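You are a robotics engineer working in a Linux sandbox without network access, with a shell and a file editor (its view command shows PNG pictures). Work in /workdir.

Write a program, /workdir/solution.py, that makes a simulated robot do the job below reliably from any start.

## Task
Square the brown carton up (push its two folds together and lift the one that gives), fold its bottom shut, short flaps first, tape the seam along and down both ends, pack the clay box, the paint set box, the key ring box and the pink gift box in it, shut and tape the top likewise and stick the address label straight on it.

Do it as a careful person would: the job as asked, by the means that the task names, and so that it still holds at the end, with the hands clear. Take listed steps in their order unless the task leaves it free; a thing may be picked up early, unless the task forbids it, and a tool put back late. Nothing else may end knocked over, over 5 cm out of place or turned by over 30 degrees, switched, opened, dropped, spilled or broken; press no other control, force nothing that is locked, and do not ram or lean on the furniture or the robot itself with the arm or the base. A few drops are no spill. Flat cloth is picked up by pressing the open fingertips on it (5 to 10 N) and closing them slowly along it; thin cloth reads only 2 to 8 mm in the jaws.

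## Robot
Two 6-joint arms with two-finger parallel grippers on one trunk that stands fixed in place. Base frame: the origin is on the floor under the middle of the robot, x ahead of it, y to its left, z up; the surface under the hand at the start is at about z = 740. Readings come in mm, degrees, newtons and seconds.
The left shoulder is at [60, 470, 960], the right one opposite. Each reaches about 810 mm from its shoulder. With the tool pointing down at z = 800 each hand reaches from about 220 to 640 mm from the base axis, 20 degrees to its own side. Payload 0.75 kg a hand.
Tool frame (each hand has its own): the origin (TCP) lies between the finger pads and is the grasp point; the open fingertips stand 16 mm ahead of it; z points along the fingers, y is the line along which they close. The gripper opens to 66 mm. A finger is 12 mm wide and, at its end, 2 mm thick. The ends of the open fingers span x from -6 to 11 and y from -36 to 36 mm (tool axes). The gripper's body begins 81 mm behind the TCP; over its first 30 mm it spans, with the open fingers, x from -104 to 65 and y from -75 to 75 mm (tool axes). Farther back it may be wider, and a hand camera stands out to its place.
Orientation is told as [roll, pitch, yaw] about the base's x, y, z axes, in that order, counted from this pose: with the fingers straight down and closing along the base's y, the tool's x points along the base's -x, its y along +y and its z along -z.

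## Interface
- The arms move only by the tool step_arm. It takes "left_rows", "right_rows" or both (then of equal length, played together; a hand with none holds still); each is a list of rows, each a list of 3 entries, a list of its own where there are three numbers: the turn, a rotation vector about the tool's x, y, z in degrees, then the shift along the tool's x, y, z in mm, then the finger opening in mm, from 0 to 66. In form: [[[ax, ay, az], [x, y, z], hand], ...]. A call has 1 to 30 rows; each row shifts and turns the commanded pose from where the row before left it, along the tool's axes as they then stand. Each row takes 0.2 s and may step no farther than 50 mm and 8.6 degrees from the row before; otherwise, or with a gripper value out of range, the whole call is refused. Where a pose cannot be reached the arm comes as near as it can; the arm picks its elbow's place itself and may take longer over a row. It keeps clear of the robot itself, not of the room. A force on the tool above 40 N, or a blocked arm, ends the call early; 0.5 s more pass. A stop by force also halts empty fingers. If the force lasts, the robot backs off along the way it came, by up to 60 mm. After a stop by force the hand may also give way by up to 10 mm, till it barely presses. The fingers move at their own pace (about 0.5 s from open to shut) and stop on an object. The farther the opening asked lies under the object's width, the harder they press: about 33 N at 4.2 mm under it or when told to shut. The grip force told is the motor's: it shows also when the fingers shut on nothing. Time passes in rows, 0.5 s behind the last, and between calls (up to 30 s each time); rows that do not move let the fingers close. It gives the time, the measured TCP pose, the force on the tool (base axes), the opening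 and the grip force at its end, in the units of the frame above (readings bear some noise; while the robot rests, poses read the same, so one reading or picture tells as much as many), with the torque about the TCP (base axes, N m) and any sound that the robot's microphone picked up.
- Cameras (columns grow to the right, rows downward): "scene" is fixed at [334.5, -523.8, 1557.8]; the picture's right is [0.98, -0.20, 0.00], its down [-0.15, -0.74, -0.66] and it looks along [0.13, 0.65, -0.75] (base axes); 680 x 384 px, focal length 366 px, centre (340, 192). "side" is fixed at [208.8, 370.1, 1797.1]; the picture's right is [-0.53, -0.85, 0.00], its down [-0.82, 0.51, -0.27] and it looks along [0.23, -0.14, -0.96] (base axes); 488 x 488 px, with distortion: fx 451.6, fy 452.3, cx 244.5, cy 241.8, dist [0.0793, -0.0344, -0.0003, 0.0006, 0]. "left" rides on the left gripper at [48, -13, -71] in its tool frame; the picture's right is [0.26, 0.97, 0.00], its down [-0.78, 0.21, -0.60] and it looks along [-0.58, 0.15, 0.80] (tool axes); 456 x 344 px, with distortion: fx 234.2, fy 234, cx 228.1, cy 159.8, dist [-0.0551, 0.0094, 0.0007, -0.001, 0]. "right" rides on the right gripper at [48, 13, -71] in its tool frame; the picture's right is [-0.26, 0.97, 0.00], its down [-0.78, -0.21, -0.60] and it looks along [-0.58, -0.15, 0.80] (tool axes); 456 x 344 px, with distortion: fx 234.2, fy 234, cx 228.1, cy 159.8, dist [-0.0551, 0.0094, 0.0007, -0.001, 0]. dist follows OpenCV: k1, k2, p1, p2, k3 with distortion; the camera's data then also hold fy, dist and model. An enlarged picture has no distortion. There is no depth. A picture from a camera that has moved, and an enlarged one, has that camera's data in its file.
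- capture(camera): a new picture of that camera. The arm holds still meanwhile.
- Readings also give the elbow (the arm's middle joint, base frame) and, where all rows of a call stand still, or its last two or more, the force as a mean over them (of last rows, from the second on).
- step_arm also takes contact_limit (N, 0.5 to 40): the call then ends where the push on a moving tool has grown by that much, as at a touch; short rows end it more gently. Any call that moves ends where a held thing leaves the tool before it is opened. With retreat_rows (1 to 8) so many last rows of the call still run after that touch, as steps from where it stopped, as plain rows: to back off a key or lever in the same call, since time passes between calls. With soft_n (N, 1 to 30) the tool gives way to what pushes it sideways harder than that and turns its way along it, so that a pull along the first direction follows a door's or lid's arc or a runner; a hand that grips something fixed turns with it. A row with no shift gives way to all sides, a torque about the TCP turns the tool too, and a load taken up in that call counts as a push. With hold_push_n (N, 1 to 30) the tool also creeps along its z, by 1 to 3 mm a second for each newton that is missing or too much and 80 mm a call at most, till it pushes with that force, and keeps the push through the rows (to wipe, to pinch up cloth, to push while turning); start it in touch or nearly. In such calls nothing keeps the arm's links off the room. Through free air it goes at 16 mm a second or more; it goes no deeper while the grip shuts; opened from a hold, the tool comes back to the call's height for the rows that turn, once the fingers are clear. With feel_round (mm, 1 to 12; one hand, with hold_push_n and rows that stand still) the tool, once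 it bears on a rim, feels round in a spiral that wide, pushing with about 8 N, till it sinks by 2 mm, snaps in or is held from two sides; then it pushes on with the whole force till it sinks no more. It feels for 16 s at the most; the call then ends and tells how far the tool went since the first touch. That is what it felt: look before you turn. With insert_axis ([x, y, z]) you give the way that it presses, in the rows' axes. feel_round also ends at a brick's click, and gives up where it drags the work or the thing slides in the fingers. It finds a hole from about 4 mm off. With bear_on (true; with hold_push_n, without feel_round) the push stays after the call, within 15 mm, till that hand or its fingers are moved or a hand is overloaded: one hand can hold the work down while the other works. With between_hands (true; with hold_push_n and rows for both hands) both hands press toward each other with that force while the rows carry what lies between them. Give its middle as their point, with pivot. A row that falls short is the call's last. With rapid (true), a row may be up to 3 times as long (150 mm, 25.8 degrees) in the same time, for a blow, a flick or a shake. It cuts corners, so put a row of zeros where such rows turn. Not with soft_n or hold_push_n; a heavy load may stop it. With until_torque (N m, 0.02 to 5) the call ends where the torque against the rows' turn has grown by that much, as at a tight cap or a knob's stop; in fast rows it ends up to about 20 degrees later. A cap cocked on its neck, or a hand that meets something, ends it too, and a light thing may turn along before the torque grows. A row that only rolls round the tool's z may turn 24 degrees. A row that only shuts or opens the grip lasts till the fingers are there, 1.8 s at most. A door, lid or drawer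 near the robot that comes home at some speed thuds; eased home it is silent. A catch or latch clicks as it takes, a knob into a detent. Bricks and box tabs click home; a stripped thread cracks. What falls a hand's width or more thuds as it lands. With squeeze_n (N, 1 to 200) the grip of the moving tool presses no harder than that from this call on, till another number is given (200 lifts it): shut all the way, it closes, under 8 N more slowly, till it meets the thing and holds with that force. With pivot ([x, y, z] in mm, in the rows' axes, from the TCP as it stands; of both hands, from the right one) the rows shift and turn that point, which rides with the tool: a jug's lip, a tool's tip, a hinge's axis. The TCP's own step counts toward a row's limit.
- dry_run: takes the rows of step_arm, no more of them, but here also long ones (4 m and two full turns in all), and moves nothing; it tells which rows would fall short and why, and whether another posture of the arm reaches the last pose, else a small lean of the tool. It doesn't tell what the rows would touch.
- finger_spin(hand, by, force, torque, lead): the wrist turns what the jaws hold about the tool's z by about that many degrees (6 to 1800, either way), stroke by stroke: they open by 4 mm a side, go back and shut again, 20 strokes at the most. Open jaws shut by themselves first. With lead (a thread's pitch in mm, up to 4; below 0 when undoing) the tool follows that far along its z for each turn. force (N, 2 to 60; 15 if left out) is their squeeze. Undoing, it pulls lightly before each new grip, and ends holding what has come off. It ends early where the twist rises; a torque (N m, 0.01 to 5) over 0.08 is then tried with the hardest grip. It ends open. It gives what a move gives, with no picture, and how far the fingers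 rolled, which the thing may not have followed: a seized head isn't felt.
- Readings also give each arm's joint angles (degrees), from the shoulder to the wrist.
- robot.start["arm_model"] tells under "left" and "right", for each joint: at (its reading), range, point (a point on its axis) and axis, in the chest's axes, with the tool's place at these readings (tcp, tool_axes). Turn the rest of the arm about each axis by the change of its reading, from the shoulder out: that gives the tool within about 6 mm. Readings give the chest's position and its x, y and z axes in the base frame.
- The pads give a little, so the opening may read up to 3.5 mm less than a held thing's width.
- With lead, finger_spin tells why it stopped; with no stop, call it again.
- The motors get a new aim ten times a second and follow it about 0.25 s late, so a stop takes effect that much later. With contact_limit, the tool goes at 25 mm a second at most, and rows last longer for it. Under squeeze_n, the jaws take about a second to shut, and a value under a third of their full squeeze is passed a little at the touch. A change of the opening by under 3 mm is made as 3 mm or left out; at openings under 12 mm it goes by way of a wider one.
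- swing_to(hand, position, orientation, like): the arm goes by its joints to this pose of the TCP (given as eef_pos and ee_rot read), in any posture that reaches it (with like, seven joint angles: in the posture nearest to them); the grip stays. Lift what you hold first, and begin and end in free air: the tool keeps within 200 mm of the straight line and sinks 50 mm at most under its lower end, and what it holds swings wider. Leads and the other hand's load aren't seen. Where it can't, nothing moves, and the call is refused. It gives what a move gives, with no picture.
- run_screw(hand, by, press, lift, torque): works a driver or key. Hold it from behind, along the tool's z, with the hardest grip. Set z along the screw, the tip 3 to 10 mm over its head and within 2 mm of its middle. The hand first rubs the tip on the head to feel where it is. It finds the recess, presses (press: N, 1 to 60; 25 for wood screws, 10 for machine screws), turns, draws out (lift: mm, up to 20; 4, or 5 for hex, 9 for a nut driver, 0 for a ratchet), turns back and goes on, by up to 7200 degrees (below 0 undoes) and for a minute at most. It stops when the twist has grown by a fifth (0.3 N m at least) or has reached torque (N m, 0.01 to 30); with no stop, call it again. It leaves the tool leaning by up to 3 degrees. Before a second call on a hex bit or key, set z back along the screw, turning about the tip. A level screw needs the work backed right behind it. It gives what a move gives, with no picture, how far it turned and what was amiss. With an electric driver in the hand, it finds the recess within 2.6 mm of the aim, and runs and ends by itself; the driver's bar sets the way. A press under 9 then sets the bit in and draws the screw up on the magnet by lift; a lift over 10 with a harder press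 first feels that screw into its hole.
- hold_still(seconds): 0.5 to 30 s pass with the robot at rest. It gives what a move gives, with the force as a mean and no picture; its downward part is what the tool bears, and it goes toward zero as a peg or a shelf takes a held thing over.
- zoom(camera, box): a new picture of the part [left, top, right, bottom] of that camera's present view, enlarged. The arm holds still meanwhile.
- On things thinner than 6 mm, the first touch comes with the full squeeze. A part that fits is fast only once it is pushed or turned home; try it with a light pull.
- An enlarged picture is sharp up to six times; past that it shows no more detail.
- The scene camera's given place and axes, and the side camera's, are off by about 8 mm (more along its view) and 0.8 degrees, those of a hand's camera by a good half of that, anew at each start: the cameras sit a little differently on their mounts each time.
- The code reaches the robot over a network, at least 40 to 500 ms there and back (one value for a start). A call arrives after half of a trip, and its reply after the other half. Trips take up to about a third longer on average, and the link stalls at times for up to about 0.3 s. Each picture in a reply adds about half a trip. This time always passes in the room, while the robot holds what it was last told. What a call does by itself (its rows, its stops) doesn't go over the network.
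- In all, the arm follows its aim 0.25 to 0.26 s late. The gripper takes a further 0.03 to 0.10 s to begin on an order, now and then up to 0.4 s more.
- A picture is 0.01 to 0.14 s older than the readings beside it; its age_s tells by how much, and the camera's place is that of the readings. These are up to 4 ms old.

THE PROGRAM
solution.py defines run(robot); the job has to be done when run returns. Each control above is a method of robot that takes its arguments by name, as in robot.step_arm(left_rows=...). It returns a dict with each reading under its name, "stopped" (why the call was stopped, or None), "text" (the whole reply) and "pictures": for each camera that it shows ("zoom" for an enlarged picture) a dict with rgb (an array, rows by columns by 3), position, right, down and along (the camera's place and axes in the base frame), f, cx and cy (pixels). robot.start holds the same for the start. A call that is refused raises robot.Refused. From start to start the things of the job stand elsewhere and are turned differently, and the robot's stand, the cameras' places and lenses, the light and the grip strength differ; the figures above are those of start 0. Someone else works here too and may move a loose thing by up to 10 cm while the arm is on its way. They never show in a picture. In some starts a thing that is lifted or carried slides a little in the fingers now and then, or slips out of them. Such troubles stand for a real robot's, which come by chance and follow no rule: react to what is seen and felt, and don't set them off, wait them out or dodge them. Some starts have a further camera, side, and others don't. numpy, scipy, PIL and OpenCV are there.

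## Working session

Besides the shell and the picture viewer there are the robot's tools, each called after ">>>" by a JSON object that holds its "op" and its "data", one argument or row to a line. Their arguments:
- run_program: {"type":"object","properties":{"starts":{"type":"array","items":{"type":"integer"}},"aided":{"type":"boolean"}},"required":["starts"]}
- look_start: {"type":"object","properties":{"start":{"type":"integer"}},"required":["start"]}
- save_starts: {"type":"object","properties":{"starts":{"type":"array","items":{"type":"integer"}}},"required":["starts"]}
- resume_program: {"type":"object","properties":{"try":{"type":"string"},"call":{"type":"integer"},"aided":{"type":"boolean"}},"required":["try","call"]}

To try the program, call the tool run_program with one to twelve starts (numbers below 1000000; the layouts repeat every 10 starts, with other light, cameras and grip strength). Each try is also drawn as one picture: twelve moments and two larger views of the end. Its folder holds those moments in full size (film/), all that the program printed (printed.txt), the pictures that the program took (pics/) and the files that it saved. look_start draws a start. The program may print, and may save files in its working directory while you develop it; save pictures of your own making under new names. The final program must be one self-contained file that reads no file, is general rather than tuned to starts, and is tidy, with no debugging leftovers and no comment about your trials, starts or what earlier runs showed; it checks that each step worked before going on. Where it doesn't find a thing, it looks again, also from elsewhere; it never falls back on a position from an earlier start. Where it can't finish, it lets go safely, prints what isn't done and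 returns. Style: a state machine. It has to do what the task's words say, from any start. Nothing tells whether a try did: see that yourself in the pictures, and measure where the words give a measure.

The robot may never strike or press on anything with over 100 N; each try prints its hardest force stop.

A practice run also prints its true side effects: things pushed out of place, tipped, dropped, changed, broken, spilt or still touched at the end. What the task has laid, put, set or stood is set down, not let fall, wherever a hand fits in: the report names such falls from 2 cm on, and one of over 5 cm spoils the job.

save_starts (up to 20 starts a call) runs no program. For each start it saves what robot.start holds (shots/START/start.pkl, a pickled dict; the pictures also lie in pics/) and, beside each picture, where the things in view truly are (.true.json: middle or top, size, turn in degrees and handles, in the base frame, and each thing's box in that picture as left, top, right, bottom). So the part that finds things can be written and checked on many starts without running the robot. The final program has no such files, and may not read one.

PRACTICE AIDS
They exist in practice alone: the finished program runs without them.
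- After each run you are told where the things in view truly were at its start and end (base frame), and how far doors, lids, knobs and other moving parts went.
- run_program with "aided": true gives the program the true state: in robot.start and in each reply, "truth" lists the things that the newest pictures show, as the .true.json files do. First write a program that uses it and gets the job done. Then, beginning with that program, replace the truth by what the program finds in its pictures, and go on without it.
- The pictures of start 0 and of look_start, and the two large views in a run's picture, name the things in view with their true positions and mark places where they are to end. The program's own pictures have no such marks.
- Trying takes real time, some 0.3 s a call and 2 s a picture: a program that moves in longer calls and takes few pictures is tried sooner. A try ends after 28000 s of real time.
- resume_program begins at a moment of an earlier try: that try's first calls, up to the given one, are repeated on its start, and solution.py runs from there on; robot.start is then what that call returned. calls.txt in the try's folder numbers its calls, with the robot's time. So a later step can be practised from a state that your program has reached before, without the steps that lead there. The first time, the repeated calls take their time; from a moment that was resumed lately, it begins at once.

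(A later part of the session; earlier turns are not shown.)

```bash
cd /workdir/dev; cat src/a_geo.py src/b_arm.py src/c_plan.py
```

```text
"""Square, shut, tape, pack and label a carton with two arms.

The job is a state machine (class Job). It stands on four layers: geometry, a controller for the soft arms,
a planner for moves through free air, and vision that fits the outlines of known shapes to the pictures.
Lengths are in mm, angles in degrees, forces in newtons; vectors are in the base frame unless said otherwise.
"""
import math
from collections import Counter
from contextlib import suppress
from typing import NamedTuple

import cv2
import numpy as np
from scipy.spatial.transform import Rotation

# ---------------------------------------------------------------------------------------------------- geometry

X, Y, Z = np.eye(3)
ZERO = np.zeros(3)
DOWN = np.diag([-1., 1., -1.])
TIP = np.array([0., 0., 16.])
norm = np.linalg.norm


def vec(*values):
    return np.array(values, float)


def sin(angle):
    return math.sin(math.radians(angle))


def cos(angle):
    return math.cos(math.radians(angle))


def unit(v):
    return v / norm(v)


def heading(v):
    return math.degrees(math.atan2(v[1], v[0]))


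def wrapped(angle, period=360):
    return (angle + period / 2) % period - period / 2


def from_rotvec(v):
    return cv2.Rodrigues(np.radians(np.asarray(v, float)))[0]


def rotvec(R):
    return np.degrees(Rotation.from_matrix(R).as_rotvec())


def rot(axis, angle):
    return from_rotvec(unit(axis) * angle)


def axes_zx(z, x):
    """Tool axes with z as given and x as near as may be to the given one."""
    z = unit(z)
    x = unit(x - z * (x @ z))
    return np.column_stack([x, np.cross(z, x), z])


def axes_zy(z, y):
    return axes_zx(z, np.cross(y, z))


def leaning(way, angle):
    """Direction of fingers that point down from a hand which leans toward `way`."""
    return -Z * cos(angle) - way * sin(angle)


class Pose(NamedTuple):
    """An aim for a hand. `jaw` and `push` (the force to press with) stay as they were if left out."""
    p: np.ndarray
    R: np.ndarray
    jaw: float = None
    push: np.ndarray = None

    def shifted(self, by):
        return self._replace(p=self.p + by)

    def having(self, **changes):
        return self._replace(**changes)


def placed(point, R, jaw=None, push=None, spot=TIP):
    """The pose that brings `spot` (tool frame) to `point`."""
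    return Pose(point - R @ spot, R, jaw, push)


class Block:
    def __init__(self, centre, size, yaw=0.):
        self.centre, self.half, self.R = np.asarray(centre, float), np.asarray(size, float) / 2, rot(Z, yaw)

    def distance(self, points):
        d = np.abs((points - self.centre) @ self.R) - self.half
        return norm(np.maximum(d, 0), axis=-1) + np.minimum(d.max(-1), 0)


class Trouble(Exception):
    """A step did not go as planned; the job looks again and may repeat it."""


class Stopped(Trouble):
    """The robot ended a move early."""


class Unreachable(Trouble):
    """No posture or no free way leads to a pose."""


# -------------------------------------------------------------------------------------------------- kinematics

SIDES = LEFT, RIGHT = 'left', 'right'
OTHER = {LEFT: RIGHT, RIGHT: LEFT}
MIRROR = {LEFT: -1., RIGHT: 1.}
SHOULDER = {LEFT: vec(60, 470, 960), RIGHT: vec(60, -470, 960)}
UPPER_ARM, FOREARM, HAND, BEND = 305.9, 300., 199.8, 11.31
LIMITS = np.array([[-175, 175], [-104, 70], [2, 178], [-175, 175], [-105, 126], [-175, 175]], float)
FLANGE = np.array([[0, 0, 1], [0, 1, 0], [-1, 0, 0]], float)


def chain(side, q):
    """The six joint axes, the elbow, the wrist and the tool's axes."""
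    m = MIRROR[side]
    base = from_rotvec((0, 0, m * q[0]))
    elbow = SHOULDER[side] + base @ vec(sin(q[1] + BEND), 0, cos(q[1] + BEND)) * UPPER_ARM
    fore = base @ from_rotvec((0, q[1] + q[2] - 90, 0))
    rolled = fore @ from_rotvec((m * q[3], 0, 0))
    R = rolled @ from_rotvec((0, q[4], 0)) @ from_rotvec((m * q[5], 0, 0)) @ FLANGE
    axes = np.array([m * Z, base[:, 1], base[:, 1], m * fore[:, 0], rolled[:, 1], m * R[:, 2]])
    return axes, elbow, elbow + fore[:, 0] * FOREARM, R


def forward(side, q):
    _, _, wrist, R = chain(side, q)
    return Pose(wrist + R[:, 2] * HAND, R)


def seated(side, pose, seat, back=False):
    """The pose as it comes out with the arm's base turned and shifted by six numbers, or the way back from that."""
    R, shoulder = from_rotvec(seat[:3]), SHOULDER[side]
    if back:
        return pose.having(p=shoulder + R.T @ (pose.p - shoulder - seat[3:]), R=R.T @ pose.R)
    return pose.having(p=shoulder + seat[3:] + R @ (pose.p - shoulder), R=R @ pose.R)


def inverse(side, pose):
    """The two elbow-up postures of a pose, the wrist bent either way; none if it is out of reach."""
    m = MIRROR[side]
    w = pose.p - pose.R[:, 2] * HAND - SHOULDER[side]
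    d = norm(w)
    if not 60 < d < UPPER_ARM + FOREARM - .5:
        return []
    lift = math.degrees(math.acos((UPPER_ARM ** 2 + d ** 2 - FOREARM ** 2) / (2 * UPPER_ARM * d)))
    knee = math.degrees(math.acos((UPPER_ARM ** 2 + FOREARM ** 2 - d ** 2) / (2 * UPPER_ARM * FOREARM)))
    q2, q3 = heading((w[2], norm(w[:2]))) - lift - BEND, 180 - knee + BEND
    M = (from_rotvec((0, 0, heading(w))) @ from_rotvec((0, q2 + q3 - 90, 0))).T @ pose.R @ FLANGE.T
    q5 = math.degrees(math.acos(min(1, max(-1, M[0, 0]))))
    return [vec(m * heading(w), q2, q3, m * heading((-g * M[2, 0], g * M[1, 0])), g * q5,
                m * heading((g * M[0, 2], g * M[0, 1]))) for g in (1, -1)]


def joint_margin(q):
    return np.minimum(q - LIMITS[:, 0], LIMITS[:, 1] - q).min()


def nearest(postures, q):
    return min(postures, key=lambda other: np.abs(other - q).sum())


# ----------------------------------------------------------------------------------------------------- control

SOFTNESS = vec(.75, .17, .11, .5, .4, 4.)  # degrees that a joint gives per N m
STICTION = vec(.08, .72, .28, .08, .14, .12)  # degrees that a moving joint trails its command
NO_LOAD, EMPTY = (0., ZERO), np.zeros((0, 4))


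class Arm:
    """One arm in true coordinates. Its commands lead the aim by what weight, push and friction will take away."""

    def __init__(self, side, reply):
        self.side = side
        self.offset = np.zeros(6)  # true joint angles less the readings
        self.seat = np.zeros(6)  # how far its base is turned and shifted
        self.load = NO_LOAD  # kg, and its centre in the tool frame
        self.spot = TIP  # where the push acts, tool frame
        self.held = EMPTY  # balls round what the hand carries, tool frame
        self.jaw = 66.
        self.read(reply)
        self.adopt()

    def read(self, reply):
        self.reading = np.delete(np.array(reply[self.side + '_joint angles'], float), 2)
        self.opening = reply[self.side + '_opening']

    @property
    def q(self):
        return self.reading + self.offset

    @property
    def pose(self):
        return self.at(self.q)

    def at(self, q):
        return seated(self.side, forward(self.side, q), self.seat)

    def point(self, spot):
        return self.pose.p + self.pose.R @ spot

    def adopt(self):
        """Take the place where the arm is for its aim; its command is then known only roughly."""
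        self.posture, self.way, self.bias = self.q, np.zeros(6), np.zeros(6)
        self.aim = self.pose.having(jaw=self.jaw, push=ZERO)
        self.command, self.adrift = self.lead(), True

    def torques(self):
        axes, elbow, wrist, R = chain(self.side, self.posture)
        shoulder, p = SHOULDER[self.side], wrist + R[:, 2] * HAND
        pivots = np.array([shoulder, shoulder, elbow, wrist, wrist, wrist])
        masses = ((.79, shoulder + (elbow - shoulder) * .67, 2), (.32, elbow + (wrist - elbow) * .35, 3),
                  (.41, elbow + (wrist - elbow) * .85, 4), (.665, wrist + R[:, 2] * 90.5, 6),
                  (self.load[0], p + R @ self.load[1], 6))
        torque = -(axes * np.cross(p + R @ self.spot - pivots, self.aim.push)).sum(1)
        for mass, centre, joints in masses:
            torque[:joints] += (axes * np.cross(centre - pivots, -Z * 9.81 * mass)).sum(1)[:joints]
        return torque / 1000

    def lead(self):
        q = self.posture - self.offset - SOFTNESS * self.torques() + STICTION * self.way + self.bias
        return forward(self.side, q)

    def pressing(self, way):
        """The force with which the hand presses in a level direction, told by how far the first joint gives."""
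        lever = MIRROR[self.side] * np.cross(self.point(self.spot) - SHOULDER[self.side], way)[2] / 1000
        return self.aim.push @ way - (self.q - self.posture)[0] / SOFTNESS[0] / lever

    def postures(self, pose, bent=None, margin=0):
        return [q for q in inverse(self.side, seated(self.side, pose, self.seat, back=True))
                if joint_margin(q - self.offset) > margin and (bent is None or q[4] * bent > 0)]

    def solve(self, pose, near=None):
        postures = self.postures(pose)
        if not postures:
            raise Unreachable(f'the {self.side} hand cannot reach {pose.p.round()}')
        return nearest(postures, self.posture if near is None else near)

    def check(self, path):
        q = self.posture
        for pose in path:
            q, before = self.solve(pose, q), q
            if np.abs(q - before).max() > 40:
                raise Unreachable(f'the {self.side} wrist would flip at {pose.p.round()}')

    def row(self, pose):
        """The step_arm row that moves the aim on to this pose."""
        q = self.solve(pose)
        self.way = np.clip(self.way + (q - self.posture) / .12, -1, 1)
        self.posture, self.aim, self.jaw = q, pose, pose.jaw
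        old, new = self.command, self.lead()
        turn, shift = rotvec(old.R.T @ new.R), old.R.T @ (new.p - old.p)
        turn *= min(1, 8.5 / (norm(turn) + 1e-9))
        shift *= min(1, 49.5 / (norm(shift) + 1e-9))
        self.command = Pose(old.p + old.R @ shift, old.R @ from_rotvec(turn))
        return [turn.round(4).tolist(), shift.round(3).tolist(), float(pose.jaw)]

    def line(self, poses, step, turn, start=None):
        """Poses, one a row, along straight lines through the given ones."""
        path, a = [], start or self.aim
        for b in poses:
            b = filled(b, a)
            path += between(a, b, rows_between(a, b, step, turn))
            a = b
        return path


def filled(pose, before):
    return pose.having(jaw=before.jaw if pose.jaw is None else pose.jaw,
                       push=before.push if pose.push is None else pose.push)


def rows_between(a, b, step, turn):
    return max(1, math.ceil(max(norm(b.p - a.p) / step, norm(rotvec(b.R @ a.R.T)) / turn, norm(b.push - a.push) / 5)))


def between(a, b, rows):
    v = rotvec(b.R @ a.R.T)
    return [Pose(a.p + (b.p - a.p) * k, from_rotvec(v * k) @ a.R, b.jaw, a.push + (b.push - a.push) * k)
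            for k in np.arange(1, rows + 1) / rows]


class Arms:
    """Both arms, moved through the robot's calls."""

    def __init__(self, robot):
        self.robot = robot
        self.reply = robot.start
        self.arm = {side: Arm(side, robot.start) for side in SIDES}
        self.left, self.right = self.arm[LEFT], self.arm[RIGHT]

    def call(self, name, **arguments):
        try:
            reply = getattr(self.robot, name)(**arguments)
        except self.robot.Refused as refusal:
            raise Unreachable(f'{name} was refused: {refusal}') from None
        if 'time_s' in reply:
            self.reply = reply
            for arm in self.arm.values():
                arm.read(reply)
            if reply['stopped'] or 'out of reach' in reply['text']:
                for arm in self.arm.values():
                    arm.adopt()
                raise Stopped(reply['stopped'] or 'out of reach')
        return reply

    def heard(self, sound):
        return any(sound in line.split('heard')[1] for line in self.reply['text'].split('\n') if 'heard' in line)

    def play(self, paths, **options):
        for side, path in paths.items():
            self.arm[side].check(path)
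        count = max(map(len, paths.values()))
        for first in range(0, count, 30):
            rows = range(first, min(count, first + 30))
            self.call('step_arm', **options, **{side + '_rows': [self.arm[side].row(path[min(i, len(path) - 1)])
                                                                for i in rows] for side, path in paths.items()})

    def move(self, side, *poses, step=20, turn=6, **options):
        self.play({side: self.arm[side].line(poses, step, turn)}, **options)

    def move_both(self, *pairs, step=20, turn=6, **options):
        """Both hands pass each pair of poses (left, right) at the same time."""
        paths, last = {LEFT: [], RIGHT: []}, (self.left.aim, self.right.aim)
        for pair in pairs:
            pair = [filled(b, a) for a, b in zip(last, pair)]
            rows = max(rows_between(a, b, step, turn) for a, b in zip(last, pair))
            for side, a, b in zip(SIDES, last, pair):
                paths[side] += between(a, b, rows)
            last = pair
        self.play(paths, **options)

    def shift(self, side, *shifts, **options):
        """Move on by each shift in turn, without pushing."""
        aim = self.arm[side].aim.having(push=ZERO)
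        self.move(side, *[aim.shifted(total) for total in np.cumsum(shifts, 0)], **options)

    def grip(self, side, jaw, **options):
        self.play({side: [self.arm[side].aim.having(jaw=jaw)] * 3}, **options)

    def swing(self, side, q):
        """Go by the joints to a posture. This also tells the robot the whole command anew."""
        arm = self.arm[side]
        arm.way, arm.bias = np.clip((q - arm.q) / 2, -1, 1), np.zeros(6)
        arm.posture, arm.aim = q, arm.at(q).having(jaw=arm.jaw, push=ZERO)
        arm.command = arm.lead()
        rpy = Rotation.from_matrix(arm.command.R @ DOWN).as_euler('xyz', degrees=True)
        try:
            self.call('swing_to', hand=side, position=arm.command.p.round(2).tolist(),
                      orientation=rpy.round(3).tolist(), like=np.insert(q - arm.offset, 2, 0).round(1).tolist())
        except Unreachable:
            arm.adopt()
            raise
        arm.adrift = False

    def settle(self, *sides, within=1.2):
        """Take up what is left between aim and reading while the hands are in free air."""
        for _ in range(3):
            astray = [self.arm[side] for side in sides if norm(self.arm[side].pose.p - self.arm[side].aim.p) > within]
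            if not astray:
                return
            for arm in astray:
                error = arm.posture - arm.q
                off = np.abs(error) > vec(.08, .1, .1, .25, .25, .5)
                arm.bias[off] += .8 * error[off]
                arm.way[off] = np.sign(error[off])
            self.play({arm.side: [arm.aim] for arm in astray})


# ---------------------------------------------------------------------------------------------------- planning

TABLE = 740.
STAND = Block((0, 0, 435), (400, 1400, 800))
ROOM = [Block((1000, 0, TABLE - 40), (1600, 1600, 80)), STAND,
        Block((755, 350, 873), (230, 420, 270)), Block((500, 780, 1000), (2000, 260, 2000))]


def lattice(low, high, step=14):
    """Points on the edges of a block."""
    ticks = [np.linspace(a, b, int((b - a) / step) + 2) for a, b in zip(low, high)]
    points = np.stack(np.meshgrid(*ticks), -1).reshape(-1, 3)
    return points[((points == low) | (points == high)).sum(1) >= 2]


FINGER = np.array([(x, y, 16 - length) for length in (0, 8, 16, 26, 36, 48, 61, 74, 88) for k in [min(1, length / 62)]
                   for x in np.linspace(-6 - 20 * k, 6 + 28 * k, 3) for y in (0, 2 + 27 * k)])
PALM = np.vstack([lattice((-30, -76, -100), (22, 76, -72)), lattice((-104, -27, -135), (-30, 27, -88)),
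                  lattice((38, -25, -87), (62, 25, -61)), lattice((-35, -35, -225), (38, 35, -100), 22)])


def fingers(jaw):
    return [(FINGER + Y * jaw / 2) * vec(1, sign, 1) for sign in (1, -1)]


def clearance(pose, blocks, behind=0):
    """Least distance of the blocks from the hand, leaving out the first `behind` mm of the fingers."""
    points = np.vstack(fingers(pose.jaw) + [PALM])
    points = points[points[:, 2] <= 16 - behind] @ pose.R.T + pose.p
    return min(block.distance(points).min() for block in blocks)


def arm_balls(side, q, jaw, held):
    """Centres and radii of balls that wrap an arm and what it holds, and its wrist."""
    _, elbow, wrist, R = chain(side, q)
    hand = [(2 * k, sign * (jaw / 2 + 1 + 4.2 * k), 12 - 19 * k, 7 + 7.5 * k)
            for sign in (-1, 1) for k in (0, .5, 1, 1.7, 2.4, 3.2)]
    hand += [(-4, y, -88, 29) for y in (-56, -28, 0, 28, 56)] + [(0, 0, z, 44) for z in (-125, -165, -205)]
    hand += [(-80, 0, -112, 36), (-48, 0, -108, 33), (50, -10, -74, 22), (50, 10, -74, 22)]
    hand = np.vstack([hand, held])
    links = np.vstack([np.linspace(wrist, elbow, 8)[1:], np.linspace(elbow, SHOULDER[side], 7)[1:-1]])
    centres = np.vstack([(hand[:, :3] + Z * HAND) @ R.T + wrist, links])
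    return centres, np.append(hand[:, 3], np.full(len(links), 42.)), wrist


class Space:
    """The joint space of one arm among blocks and the other arm."""

    def __init__(self, arm, other, blocks, jaw):
        self.arm, self.jaw = arm, jaw
        self.other = arm_balls(other.side, other.posture, other.jaw, other.held)
        self.centres, self.turns, self.halves = (np.array([getattr(b, k) for b in blocks])
                                                 for k in ('centre', 'R', 'half'))

    def room(self, q):
        centres, radii, wrist = arm_balls(self.arm.side, q, self.jaw, self.arm.held)
        over_stand = wrist[0] < 265 and wrist[2] < 912
        if joint_margin(q - self.arm.offset) < 2 or not 20 < q[2] < 170 or abs(q[4]) < 12 or over_stand:
            return -1e3
        d = np.abs((centres - self.centres[:, None]) @ self.turns) - self.halves[:, None]
        d = norm(np.maximum(d, 0), axis=-1) + np.minimum(d.max(-1), 0)
        apart = norm(centres[:, None] - self.other[0], axis=-1) - self.other[1] - 10
        return min((d - radii).min(), (apart - radii[:, None]).min())

    def way(self, start, end, gap=22):
        """Postures from start to end with free straight moves between them, found by two random trees."""
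        ends = [(q, self.room(q)) for q in (start, end)]

        def free(a, b):
            steps = np.linspace(a, b, 2 + int(np.abs(b - a) @ vec(10, 10, 7, 4, 4, 2) / 22))[1:]
            return all(self.room(q) > min([gap] + [room - 2 + np.abs(q - e).max() * (.8 if room > -1e3 else 60)
                                                   for e, room in ends])
                       for k in (4, 2, 6, 0, 1, 3, 5, 7) for q in steps[k::8])

        def branch(tree, q):
            return min(tree, key=lambda way: np.abs(way[-1] - q).sum())

        if free(start, end):
            return [start, end]
        random, trees = np.random.default_rng(0), [[[start]], [[end]]]
        for i in range(1500):
            q = start + (end - start) * random.random() - vec(0, 12, 6, 0, 0, 0)
            q += random.normal(size=6) * vec(14, 18, 22, 16, 18, 16) * (1 + i / 300)
            mine = branch(trees[i % 2], q)
            q = mine[-1] + (q - mine[-1]) * min(1, (6 + 30 * random.random()) / np.abs(q - mine[-1]).max())
            if not free(mine[-1], q):
                continue
            trees[i % 2].append(mine + [q])
            theirs = branch(trees[1 - i % 2], q)
            if free(q, theirs[-1]):
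                way = (mine + [q] + theirs[::-1])[::-1 if i % 2 else 1]
                kept = [0]
                while kept[-1] < len(way) - 1:
                    j = kept[-1]
                    kept.append(next(k for k in range(len(way) - 1, j, -1) if k == j + 1 or free(way[j], way[k])))
                return [way[k] for k in kept]
        raise Unreachable(f'no free way for the {self.arm.side} arm')


def joint_path(arm, way, jaw, step=42, turn=7.5):
    """Poses, one a row, along straight lines in joint space."""
    path = []
    for a, b in zip(way, way[1:]):
        probes = [arm.at(q) for q in np.linspace(a, b, 9)]
        rows = 8 * max(max(norm(u.p - v.p) / step, norm(rotvec(u.R.T @ v.R)) / turn) for u, v in zip(probes, probes[1:]))
        rows = math.ceil(max(rows, np.abs(b - a).max() / 12, 1))
        path += [arm.at(q).having(jaw=jaw, push=ZERO) for q in np.linspace(a, b, rows + 1)[1:]]
    return path
```

```bash
cd /workdir/dev; cat src/d_see.py src/e_rig.py
```

```text
# ------------------------------------------------------------------------------------------------------ vision
# A shape is an array of solids. A solid is a slanted block: a corner and the three edges that leave it.

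CORNERS = np.array([[i, j, k] for i in (0, 1) for j in (0, 1) for k in (0, 1)], float)
EDGES = np.array([(a, b) for a in CORNERS for b in CORNERS if (b - a).sum() == 1 and (b >= a).all()])


def solid(low, high):
    return np.vstack([low, np.diag(np.subtract(high, low))]).astype(float)


def posed(shape, origin, R):
    shape = np.asarray(shape) @ R.T
    shape[:, 0] += origin
    return shape


def points_of(shape, which, where):
    return shape[which, 0] + np.einsum('nk,nkd->nd', where, shape[which, 1:])


def struck(shape, eye, points):
    """Whether the ray from the eye through each point meets the shape."""
    inverses = np.linalg.inv(shape[:, 1:])
    start = np.einsum('sd,sdk->sk', eye - shape[:, 0], inverses)[:, None]
    along = (points - eye) @ inverses + 1e-12
    a, b = -start / along, (1 - start) / along
    near, far = np.minimum(a, b).max(2), np.maximum(a, b).min(2)
    return ((near < far) & (far > 0)).any(0)


def outline(shape, eye, step):
    """Points of the shape's outline as seen from the eye: solid, place in it, outward direction."""
    which, where, along = [], [], []
    for i, block in enumerate(shape):
        for a, b in EDGES:
            edge = (b - a) @ block[1:]
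            count = int(norm(edge) / step)
            if count:
                which.append(np.full(count, i))
                where.append(a + np.outer((np.arange(count) + .5) / count, b - a))
                along.append(np.tile(edge, (count, 1)))
    which, where = np.concatenate(which), np.vstack(where)
    points = points_of(shape, which, where)
    out = np.cross(np.vstack(along), points - eye)
    out /= norm(out, axis=1)[:, None] + 1e-9
    ahead, behind = (struck(shape, eye, points + out * .3 * sign) | struck(shape, eye, points + out * 4 * sign)
                     for sign in (1, -1))
    rim = ahead != behind
    return which[rim], where[rim], np.where(ahead[:, None], -out, out)[rim]


def ramp(value, low, high):
    return np.clip((value - low) / (high - low), 0, 1)


class View:
    """A picture with its camera's place, and its colours balanced on what is grey in it."""

    def __init__(self, camera, picture):
        self.camera = camera
        self.focus = vec(picture['f'], picture.get('fy', picture['f']))
        self.centre = vec(picture['cx'], picture['cy'])
        self.lens = picture.get('dist')
        u, _, v = np.linalg.svd(np.column_stack([picture[k] for k in ('right', 'down', 'along')]))
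        self.told = self.pose = Pose(np.array(picture['position'], float), u @ v)
        rgb = cv2.GaussianBlur(picture['rgb'].astype(np.float32), (0, 0), .7) + 1
        sample = rgb[::4, ::4].reshape(-1, 3)
        share = sample / sample.sum(1, keepdims=True)
        grey = (np.ptp(share, axis=1) < .085) & (sample.mean(1) > 60) & (sample.max(1) < 245)
        if grey.mean() > .05:
            rgb /= 3 * np.median(share[grey], 0).astype(np.float32)
        self.light = rgb.mean(2)
        self.red, self.green, self.blue = np.moveaxis(rgb / (3 * self.light[..., None]), 2, 0)
        self.blind = np.zeros(self.light.shape, np.uint8)
        self.ground = np.median(sample.mean(1)[sample.mean(1) > 60])
        self.inks = {}

    def project(self, points, pose=None):
        pose = pose or self.pose
        v = (points - pose.p) @ pose.R
        xy = v[..., :2] / np.maximum(v[..., 2:], 1)
        if self.lens is not None:
            k1, k2, p1, p2, k3 = self.lens
            r2 = np.minimum((xy ** 2).sum(-1, keepdims=True), 3)
            skew = 2 * (xy[..., :1] * p2 + xy[..., 1:] * p1)
            xy = xy * (1 + r2 * (k1 + r2 * (k2 + r2 * k3)) + skew) + r2 * vec(p2, p1)
        return xy * self.focus + self.centre

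    def on_plane(self, pixels, z):
        """Where the rays through these pixels come to the height z."""
        K = np.array([[self.focus[0], 0, self.centre[0]], [0, self.focus[1], self.centre[1]], [0, 0, 1]])
        xy = cv2.undistortPoints(np.asarray(pixels, float).reshape(-1, 1, 2), K, self.lens).reshape(-1, 2)
        rays = np.column_stack([xy, np.ones(len(xy))]) @ self.pose.R.T
        return self.pose.p + rays * ((z - self.pose.p[2]) / np.minimum(rays[:, 2:], -1e-6))

    def cover(self, points):
        """Blind the part of the picture behind the hull of these points."""
        points = points[(points - self.pose.p) @ self.pose.R[:, 2] > 8]
        if len(points) > 2:
            cv2.fillConvexPoly(self.blind, cv2.convexHull(np.clip(self.project(points), -4e3, 4e3).astype(np.int32)), 1)

    def ink(self, colour):
        """How well each pixel has the colour, from 0 to 1; not a number where that cannot be told."""
        if colour not in self.inks:
            self.inks[colour] = np.where(self.blind, np.nan, colour(self)).astype(np.float32)
        return self.inks[colour]

    def sample(self, colour, pixels):
        flat = (pixels - .5).astype(np.float32).reshape(len(pixels), -1, 2)
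        ink = cv2.remap(self.ink(colour), flat[..., 0], flat[..., 1], cv2.INTER_LINEAR, borderValue=np.nan)
        return ink.reshape(pixels.shape[:-1])

    def edges(self, shape, colour, reach, step):
        """For the outline's points: the colour's nearest border within `reach` mm across the outline."""
        which, where, out = outline(shape, self.pose.p, step)
        points = points_of(shape, which, where)
        pixels = self.project(points)
        across = self.project(points + out) - pixels
        scale = norm(across, axis=1) + 1e-9
        across /= scale[:, None]
        pace = max(.5, reach * np.median(scale) / 40) if len(points) else 1
        span = int(max(reach * np.median(scale), 2.5) / pace) if len(points) else 1
        offsets = np.arange(-span - 6, span + 7) * pace
        seen = np.isfinite(self.sample(colour, pixels[:, None] + offsets[[span, span + 12], None] * across[:, None])).all(1)
        ink = self.sample(colour, pixels[:, None] + offsets[:, None] * across[:, None])
        drop = np.nan_to_num((ink[:, 3:-9] - ink[:, 9:-3]) * (ink[:, 12:] < .45) * (ink[:, :-12] > .4))
        offsets = offsets[6:-6]
        best = (drop * np.exp(-.5 * (offsets / offsets[-1]) ** 2)).argmax(1)
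        peak = drop[np.arange(len(drop)), best]
        weights = np.maximum(drop - .5 * peak[:, None], 0) * (np.abs(np.arange(len(offsets)) - best[:, None]) < 6)
        borders = pixels + across * ((weights @ offsets) / (weights.sum(1) + 1e-9))[:, None]
        found = peak > .3
        return Edges(which[found], where[found], borders[found], (across / scale[:, None])[found], (seen | found).sum())


class Edges(NamedTuple):
    which: np.ndarray
    where: np.ndarray
    pixels: np.ndarray
    across: np.ndarray  # mm outward for a pixel to the right and one down
    expected: int


class Fit(NamedTuple):
    x: np.ndarray
    doubt: np.ndarray  # how far off each number may be
    share: float  # of the outline in view, the part that lies on a border of the colour
    count: int  # the number of outline points in that part


def kraft(view):
    warm = view.red - view.blue
    return np.where((view.light < 52) & (warm < .1), np.nan, ramp(warm, .02, .14))


def search(views, model, starts, colour, reach, pace):
    """The best of the starts, each shifted in its first two numbers (x, y) over a grid."""
    ticks = np.arange(-int(reach / pace), int(reach / pace) + 1) * pace
    shifts = np.stack(np.meshgrid(ticks, ticks, [0.]), -1).reshape(-1, 1, 3)
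    best = (-np.inf, None)
    for x in starts:
        shape, score = model(x), 0
        for view in views:
            which, where, out = outline(shape, view.pose.p, 2 * pace)
            points = points_of(shape, which, where) + shifts
            inside, outside = (view.sample(colour, view.project(points + out * sign * pace)) for sign in (-1, 1))
            score = score + np.nansum(inside - .5, 1) + np.nansum(.5 - outside, 1) + np.nansum(inside * (1 - outside), 1)
        i = int(np.argmax(score))
        if score[i] > best[0]:
            best = (score[i], x + np.append(shifts[i, 0, :2], np.zeros(len(x) - 2)))
    return best[1]


def fit(views, model, x, spread, colour, reaches=(16, 9, 5, 3, 3), step=7, cameras=None, marks=None):
    """Lay the outline of model(x) on the colour's borders in all views, starting from x, which may be off by spread.

    With cameras(x), x moves the cameras too; marks() then gives further misses to make small."""
    x, spread = np.array(x, float), np.array(spread, float)
    likely = x.copy()
    cameras = cameras or (lambda _: [view.pose for view in views])

    def misses(x):
        shape = model(x)
        return np.concatenate([((view.project(points_of(shape, e.which, e.where), pose) - e.pixels) * e.across).sum(1)
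                               for view, pose, e in zip(views, cameras(x), edges)] + ([marks()] if marks else []))

    for reach in reaches:
        for view, pose in zip(views, cameras(x)):
            view.pose = pose
        edges = [view.edges(model(x), colour, reach, step) for view in views]
        miss, noise = misses(x), max(.6, reach / 5)
        slopes = np.column_stack([(misses(x + h) - miss) / 1e-3 for h in np.diag(spread * 1e-3)])
        change, pull = np.zeros(len(x)), (likely - x) / spread
        for loose in (4, 2, 1, 1, 1):
            weights = 1 / (1 + ((miss + slopes @ change) / (noise * loose)) ** 2) ** 1.5 / (3 * noise) ** 2
            normal = slopes.T @ (slopes * weights[:, None]) + np.eye(len(x))
            change = np.linalg.solve(normal, pull - slopes.T @ (weights * miss))
        x += change * spread
    for view, pose in zip(views, cameras(x)):
        view.pose = pose
    count = int((np.abs(misses(x)[:sum(len(e.which) for e in edges)]) < 2).sum())
    doubt = np.sqrt(np.diag(np.linalg.inv(normal))) * spread
    return Fit(x, doubt, count / max(1, sum(e.expected for e in edges)), count)


# ------------------------------------------------------------------------------------------ the things' shapes

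LENGTH, WIDTH, CARD, FLAP = 220., 150., 3.5, 75.  # the carton inside, its card, its flaps
HINGES = (47., 50.5)  # of the short and the long flaps, from the middle of the walls


def tube(skew, upper=(0, 0, 0, 0), lower=(0, 0, 0, 0)):
    """The carton round the middle of its front wall, with x toward its left end, y out of that wall, z along the tube.

    `skew` is 90 when it is square; the flaps (left, back, right, front) are folded inward by the angles given."""
    side = WIDTH * vec(-cos(skew), -sin(skew), 0)
    corners = [X * LENGTH / 2, X * LENGTH / 2 + side, side - X * LENGTH / 2, -X * LENGTH / 2]
    shape = []
    for i, corner in enumerate(corners):
        run, hinge = corners[(i + 1) % 4] - corner, HINGES[i % 2]
        along = unit(run)
        out = vec(-along[1], along[0], 0)
        shape.append((corner - Z * hinge, run, Z * 2 * hinge, out * CARD))
        for up, fold in ((Z, upper[i]), (-Z, lower[i])):
            face = (out * cos(fold) + up * sin(fold)) * CARD
            shape.append((corner + along * 3 + up * hinge + (out * CARD - face) / 2, run - along * 6,
                          (up * cos(fold) - out * sin(fold)) * FLAP, face))
    return np.array(shape)


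LYING, UPTURNED, UPRIGHT = 'lying', 'upturned', 'upright'
WAIST = {UPTURNED: TABLE + 126, UPRIGHT: TABLE + 52.5}


class Carton:
    """Where the carton is and how it is folded.

    x, y: the middle of its plan or, while it lies, of the wall that it lies on. t points along its length to the left
    end, w across it to the back. The flaps are the upper ones (left, back, right, front), folded inward."""

    def __init__(self, stance, x, y, heading, skew=90., *flaps):
        self.stance, self.heading, self.skew, self.flaps = stance, heading, skew, flaps or (0, 0, 0, 0)
        self.numbers = vec(x, y, heading, skew, *self.flaps)
        self.centre, self.t, self.w = vec(x, y, 0), rot(Z, heading) @ X, rot(Z, heading) @ -Y
        if stance != LYING:
            self.short_hinge, self.long_hinge = (WAIST[stance] + hinge for hinge in HINGES)
            self.top = self.long_hinge + 2

    def point(self, s, w, z):
        return self.centre + self.t * s + self.w * w + Z * z

    def folded(self, *flaps, skew=None):
        return Carton(self.stance, *self.numbers[:3], skew or self.skew, *flaps)

    def toward(self, other, share):
        return Carton(self.stance, *(self.numbers + (other.numbers - self.numbers) * share))

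    @property
    def shape(self):
        if self.stance == LYING:
            return posed(tube(self.skew), self.point(0, 0, TABLE + CARD), np.column_stack([self.t, -Z, -self.w]))
        origin = self.point(WIDTH / 2 * cos(self.skew), -WIDTH / 2 * sin(self.skew), WAIST[self.stance])
        return posed(tube(self.skew, self.flaps, [90 * (self.stance == UPRIGHT)] * 4), origin, rot(Z, self.heading))

    @property
    def block(self):
        return bounds(self.shape, self.heading)


def bounds(shape, yaw):
    """The upright block round a shape, down to the table."""
    corners = (shape[:, :1] + CORNERS @ shape[:, 1:]).reshape(-1, 3) @ rot(Z, yaw)
    low, high = np.append(corners[:, :2].min(0), TABLE), corners.max(0)
    return Block(rot(Z, yaw) @ (low + high) / 2, high - low, yaw)


def lying_carton(x):
    return Carton(LYING, *x).shape


def green_over(view):
    return view.green - (view.red + view.blue) / 2


def blue(view):
    return ramp(view.blue - view.red, .03, .11)


def green(view):
    return ramp(green_over(view), .025, .07)


def pink(view):
    warm = view.red - view.blue
    return ramp(-green_over(view) - .2 * warm, .015, .04) * ramp(warm, 0, .04)


def red(view):
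    return ramp(view.red - view.green - .6 * (view.green - view.blue), .12, .26)


def white(view):
    return ramp(view.light / view.ground, 1.2, 1.6) * ramp(-np.abs(green_over(view)), -.05, -.03) * (1 - blue(view))


def white_and_orange(view):
    warm = view.red - view.blue
    return np.maximum(white(view), ramp(-green_over(view), .01, .035) * ramp(warm, .17, .22) * (1 - pink(view)))


def brightness(view):
    return view.light


def warmth(view):
    return np.where(view.light < 22, np.nan, view.red - view.blue)


def amber(view):
    return ramp(warmth(view), .23, .31)


def disc(centre, radius, thickness=1):
    bar = [solid((-radius, -.2 * radius, -thickness), (radius, .2 * radius, 0))]
    return np.vstack([posed(bar, centre, rot(Z, angle)) for angle in np.arange(0, 180, 22.5)])


def box(size):
    return np.array([solid(vec(*size) * vec(-.5, -.5, 0), vec(*size) * vec(.5, .5, 1))])


class Kind(NamedTuple):
    """A thing that lies flat: its shape in its colour, the height of its origin, and the headings it may have."""
    shape: np.ndarray
    colour: object
    height: float
    headings: range

    def at(self, x):
        """x: the origin's x and y, the heading, the origin's height."""
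        return posed(self.shape, vec(x[0], x[1], x[3]), rot(Z, x[2]))


CLAY, PAINT, KEYS, GIFT = 'clay box', 'paint set box', 'key ring box', 'pink gift box'
LABEL, GUN, BOARD = 'address label', 'tape gun', 'board'
SIZES = {CLAY: (100, 50, 32), PAINT: (105, 40, 28), KEYS: (62, 44, 24), GIFT: (50, 50, 36), LABEL: (114, 76, .5)}
KINDS = {name: Kind(box(SIZES[name]), colour, TABLE + 9, range(0, 180, 12))
         for name, colour in ((PAINT, blue), (KEYS, green), (GIFT, pink))}
KINDS[CLAY] = Kind(np.array([solid((-50, -25, 31), (50, 25, 32))]), white_and_orange, TABLE + 9, range(0, 180, 12))
KINDS[BOARD] = Kind(box((330, 200, 9)), kraft, TABLE, range(0, 180, 6))
KINDS[LABEL] = Kind(box(SIZES[LABEL]), white, TABLE + 75, range(-60, 61, 10))
# The gun's frame: the origin in the handle where it is gripped, x toward the roller, y toward the roll.
HANDLE, ROLLER = solid((-100, -11, -13.5), (25, 10, 13.5)), vec(190, -33.5, 0)
KINDS[GUN] = Kind(np.vstack([[HANDLE], disc(vec(85.5, 26, 25), 37)]), red, TABLE + 29, range(-60, 61, 6))
HANDLE_AND_TAPE = np.vstack([[HANDLE, [(133, 51, -24), (46, -90, 0), (0, 0, 48), (1, .5, 0)]],
                             disc(vec(85.5, 26, 24), 53.5, 48), disc(ROLLER + Z * 24, 12, 48)])


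def locate(views, name, near, reach):
    """Find a thing within reach of a point."""
    kind = KINDS[name]
    x = search(views, kind.at, [vec(*near[:2], a, kind.height) for a in kind.headings], kind.colour, reach, 7)
    return fit(views, kind.at, x, (15, 15, 12, 3), kind.colour, (12, 8, 5, 3, 3), step=5)


def room_taken(name, x):
    """The block that a thing takes up; the label's includes its feeder."""
    whole = {LABEL: [solid((-57, -60, 0), (86, 60, 1))], GUN: [solid((-101, -46, 0), (206, 80, 29))]}
    return bounds(posed(whole.get(name, KINDS[name].shape), vec(x[0], x[1], x[3]), rot(Z, x[2])), x[2])


# --------------------------------------------------------------------------------------- the robot as a whole

PARKED = {side: Pose(vec(330, -MIRROR[side] * 440, 1060), DOWN, 66) for side in SIDES}
GATES = {1: vec(28, 0, 84, 30, 15, -30), -1: vec(28, 0, 104, -20, -15, 20)}
TIP_CORNERS = np.array([(8, 32.4, 16), (8, -32.4, 16)])


def nudged(pose, error):
    """The pose turned and shifted along its own axes by six numbers."""
    return Pose(pose.p + pose.R @ error[3:], pose.R @ from_rotvec(error[:3]))


class Rig(Arms):
    """The arms with their cameras and with what they know to be in the way."""

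    def __init__(self, robot):
        super().__init__(robot)
        start = robot.start
        self.fixed = {name: View(name, picture) for name, picture in start['pictures'].items() if name not in SIDES}
        self.camera_error = {name: np.zeros(6) for name in start['pictures']}
        self.mount = {}
        for side in SIDES:
            R = Rotation.from_euler('xyz', start[side + '_ee_rot'], degrees=True).as_matrix() @ DOWN
            camera = View(side, start['pictures'][side]).told
            self.mount[side] = Pose(R.T @ (camera.p - start[side + '_eef_pos']), R.T @ camera.R)
        self.obstacles = {}

    def blocks(self, but=()):
        return ROOM + [block for name, block in self.obstacles.items() if name not in but]

    def space(self, side, jaw):
        return Space(self.arm[side], self.arm[OTHER[side]], self.blocks(), jaw)

    def go_posture(self, side, q, jaw=None, step=42, turn=7.5):
        """Go through free air to a posture with the wrist bent as it is now."""
        arm = self.arm[side]
        jaw = arm.jaw if jaw is None else jaw
        for tries_left in (2, 1, 0):
            try:
                if arm.adrift:
                    self.swing(side, arm.posture)
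                way = self.space(side, max(jaw, arm.jaw)).way(arm.posture, q)
                return self.play({side: joint_path(arm, way, jaw, step, turn)})
            except Stopped:
                if not tries_left:
                    raise
                step, turn = step / 2, turn / 1.5

    def bend_wrist(self, side, bent, **pace):
        """Have the wrist bent down (1) or up (-1). It swings through its stretched posture high over the table."""
        if self.arm[side].posture[4] * bent < 0:
            self.go_posture(side, GATES[-bent], **pace)
            self.swing(side, GATES[bent])

    def go(self, side, pose, bent=1):
        postures = self.arm[side].postures(pose, bent, margin=2)
        if not postures:
            raise Unreachable(f'the {side} hand cannot reach {pose.p.round()}')
        self.bend_wrist(side, bent)
        self.go_posture(side, postures[0], pose.jaw)

    def camera_pose(self, view):
        """Where the view's camera truly was."""
        pose = view.told
        if view.camera in SIDES:
            arm, mount = self.arm[view.camera], self.mount[view.camera]
            tool = arm.at(view.reading + arm.offset)
            pose = Pose(tool.p + tool.R @ mount.p, tool.R @ mount.R)
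        return nudged(pose, self.camera_error[view.camera])

    def prepared(self, view):
        """The view with its camera put right and the robot's own parts blinded out."""
        if view.camera in SIDES:
            arm, mount = self.arm[view.camera], self.mount[view.camera]
            R = view.told.R @ mount.R.T
            view.reading = nearest(inverse(arm.side, Pose(view.told.p - R @ mount.p, R)) or [arm.reading], arm.reading)
        view.pose = self.camera_pose(view)
        for arm in self.arm.values():
            pose = arm.pose
            halo = vec(1, 1, 1) * (2 * CORNERS - 1)[:, None] * (1.5 if arm.side == view.camera else 4)
            for finger in fingers(arm.opening):
                view.cover((finger + halo).reshape(-1, 3) @ pose.R.T + pose.p)
            if arm.side != view.camera:
                centres, radii, _ = arm_balls(arm.side, arm.q, arm.opening, EMPTY)
                ring = np.array([view.pose.R @ vec(cos(a), sin(a), 0) for a in range(0, 360, 30)])
                for centre, radius in zip(centres[12:], radii[12:]):
                    view.cover(centre + ring * (radius + 3))
        return view

    def picture(self, camera):
        return self.prepared(View(camera, self.call('capture', camera=camera)['pictures'][camera]))

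    def close_ups(self, point, size):
        """Enlarged pictures of the fixed cameras round a point, from those that have it in view."""
        views = []
        for name, whole in self.fixed.items():
            pose = self.camera_pose(whole)
            middle, corner = whole.project(point, pose), whole.light.shape[::-1]
            half = whole.focus[0] * size / 2 / norm(point - pose.p)
            if (middle > 0).all() and (middle < corner).all():
                box = np.concatenate([np.maximum(middle - half, 0), np.minimum(middle + half, corner)])
                reply = self.call('zoom', camera=name, box=[int(v) for v in box])
                views.append(self.prepared(View(name, reply['pictures']['zoom'])))
        return views

    def viewpoint(self, side, point, bearing, slope, spin, distance):
        """The pose whose camera sees the point from this bearing and slope, a little above its picture's middle."""
        gaze = -(rot(Z, bearing) @ vec(cos(slope), 0, sin(slope)))
        camera = axes_zy(gaze, rot(Z, bearing) @ -X + Z * 1e-3) @ rot(Z, spin) @ rot(X, -13)
        R = camera @ self.mount[side].R.T
        return Pose(point - gaze * distance - R @ self.mount[side].p, R, 66)

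    def look(self, side, point, bearing, slope, distance):
        """A picture of the point by the hand's camera, from as near the given side as the arm can get; or none."""
        arm, space = self.arm[side], self.space(side, 66)
        for turned in (0, 20, -20, 45, -45):
            poses = [self.viewpoint(side, point, bearing + turned, slope, spin, distance) for spin in range(-180, 180, 15)]
            postures = [q for pose in poses for q in arm.postures(pose, 1, 10) if q[2] > 45 and space.room(q) > 25]
            if postures:
                self.bend_wrist(side, 1)
                self.go_posture(side, nearest(postures, arm.postures(PARKED[side], 1)[0]), 66)
                return [self.picture(side)]
        return []

    def park(self, *sides):
        for side in sides:
            self.go(side, PARKED[side])

    def fingertips(self, side, views):
        """Pixels of the open fingertips' corners. The fingers are what stays dark in all of a hand's pictures."""
        bright = cv2.resize(np.max([view.light for view in views], 0), None, fx=4, fy=4, interpolation=cv2.INTER_CUBIC)
        pixels = []
        for corner in TIP_CORNERS:
            tip, root = views[0].project(np.array([corner, corner * vec(0, 1.4, -1.2)]), self.mount[side])
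            window = np.mgrid[-130:130, -130:130].reshape(2, -1).T + (tip * 4).astype(int)
            light = bright[window[:, 1], window[:, 0]]
            dark = (window[light < np.percentile(light, 5) + 28] + .5) / 4
            ahead = dark @ unit(tip - root)
            pixels.append(dark[ahead > ahead.max() - .5].mean(0))
        return np.array(pixels)

    def fit_errors(self, views, carton):
        """Fit the errors of the arms and the cameras, together with the place of the flat carton."""
        own = {side: [view for view in views if view.camera == side] for side in SIDES}
        tips = {side: self.fingertips(side, own[side]) for side in SIDES}

        def cameras(x):
            self.left.offset, self.left.seat, self.right.offset, self.right.seat, *errors = x[3:].reshape(-1, 6)
            self.camera_error = dict(zip(self.camera_error, errors))
            return [self.camera_pose(view) for view in views]

        def marks():
            misses = [own[side][0].project(TIP_CORNERS, nudged(self.mount[side], self.camera_error[side])) - tips[side]
                      for side in SIDES]
            return np.tile(np.ravel(misses) * .4, 30)

        spread = np.concatenate([(30, 30, 3)] + [(1, 1, 1, 2.5, 2.5, 3), (.4, .4, .01, 5, 4, 3)] * 2 + [
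            (.35, .35, .35, 4, 4, 5) if name in SIDES else (.8, .8, .8, 8, 8, 12) for name in self.camera_error])
        result = fit(views, lambda x: lying_carton((*x[:3], 2)), np.append(carton[:3], np.zeros(len(spread) - 3)),
                     spread, kraft, (45, 35, 25, 16, 10, 6, 4, 3), cameras=cameras, marks=marks)
        for arm in self.arm.values():
            arm.adopt()
        return result
```

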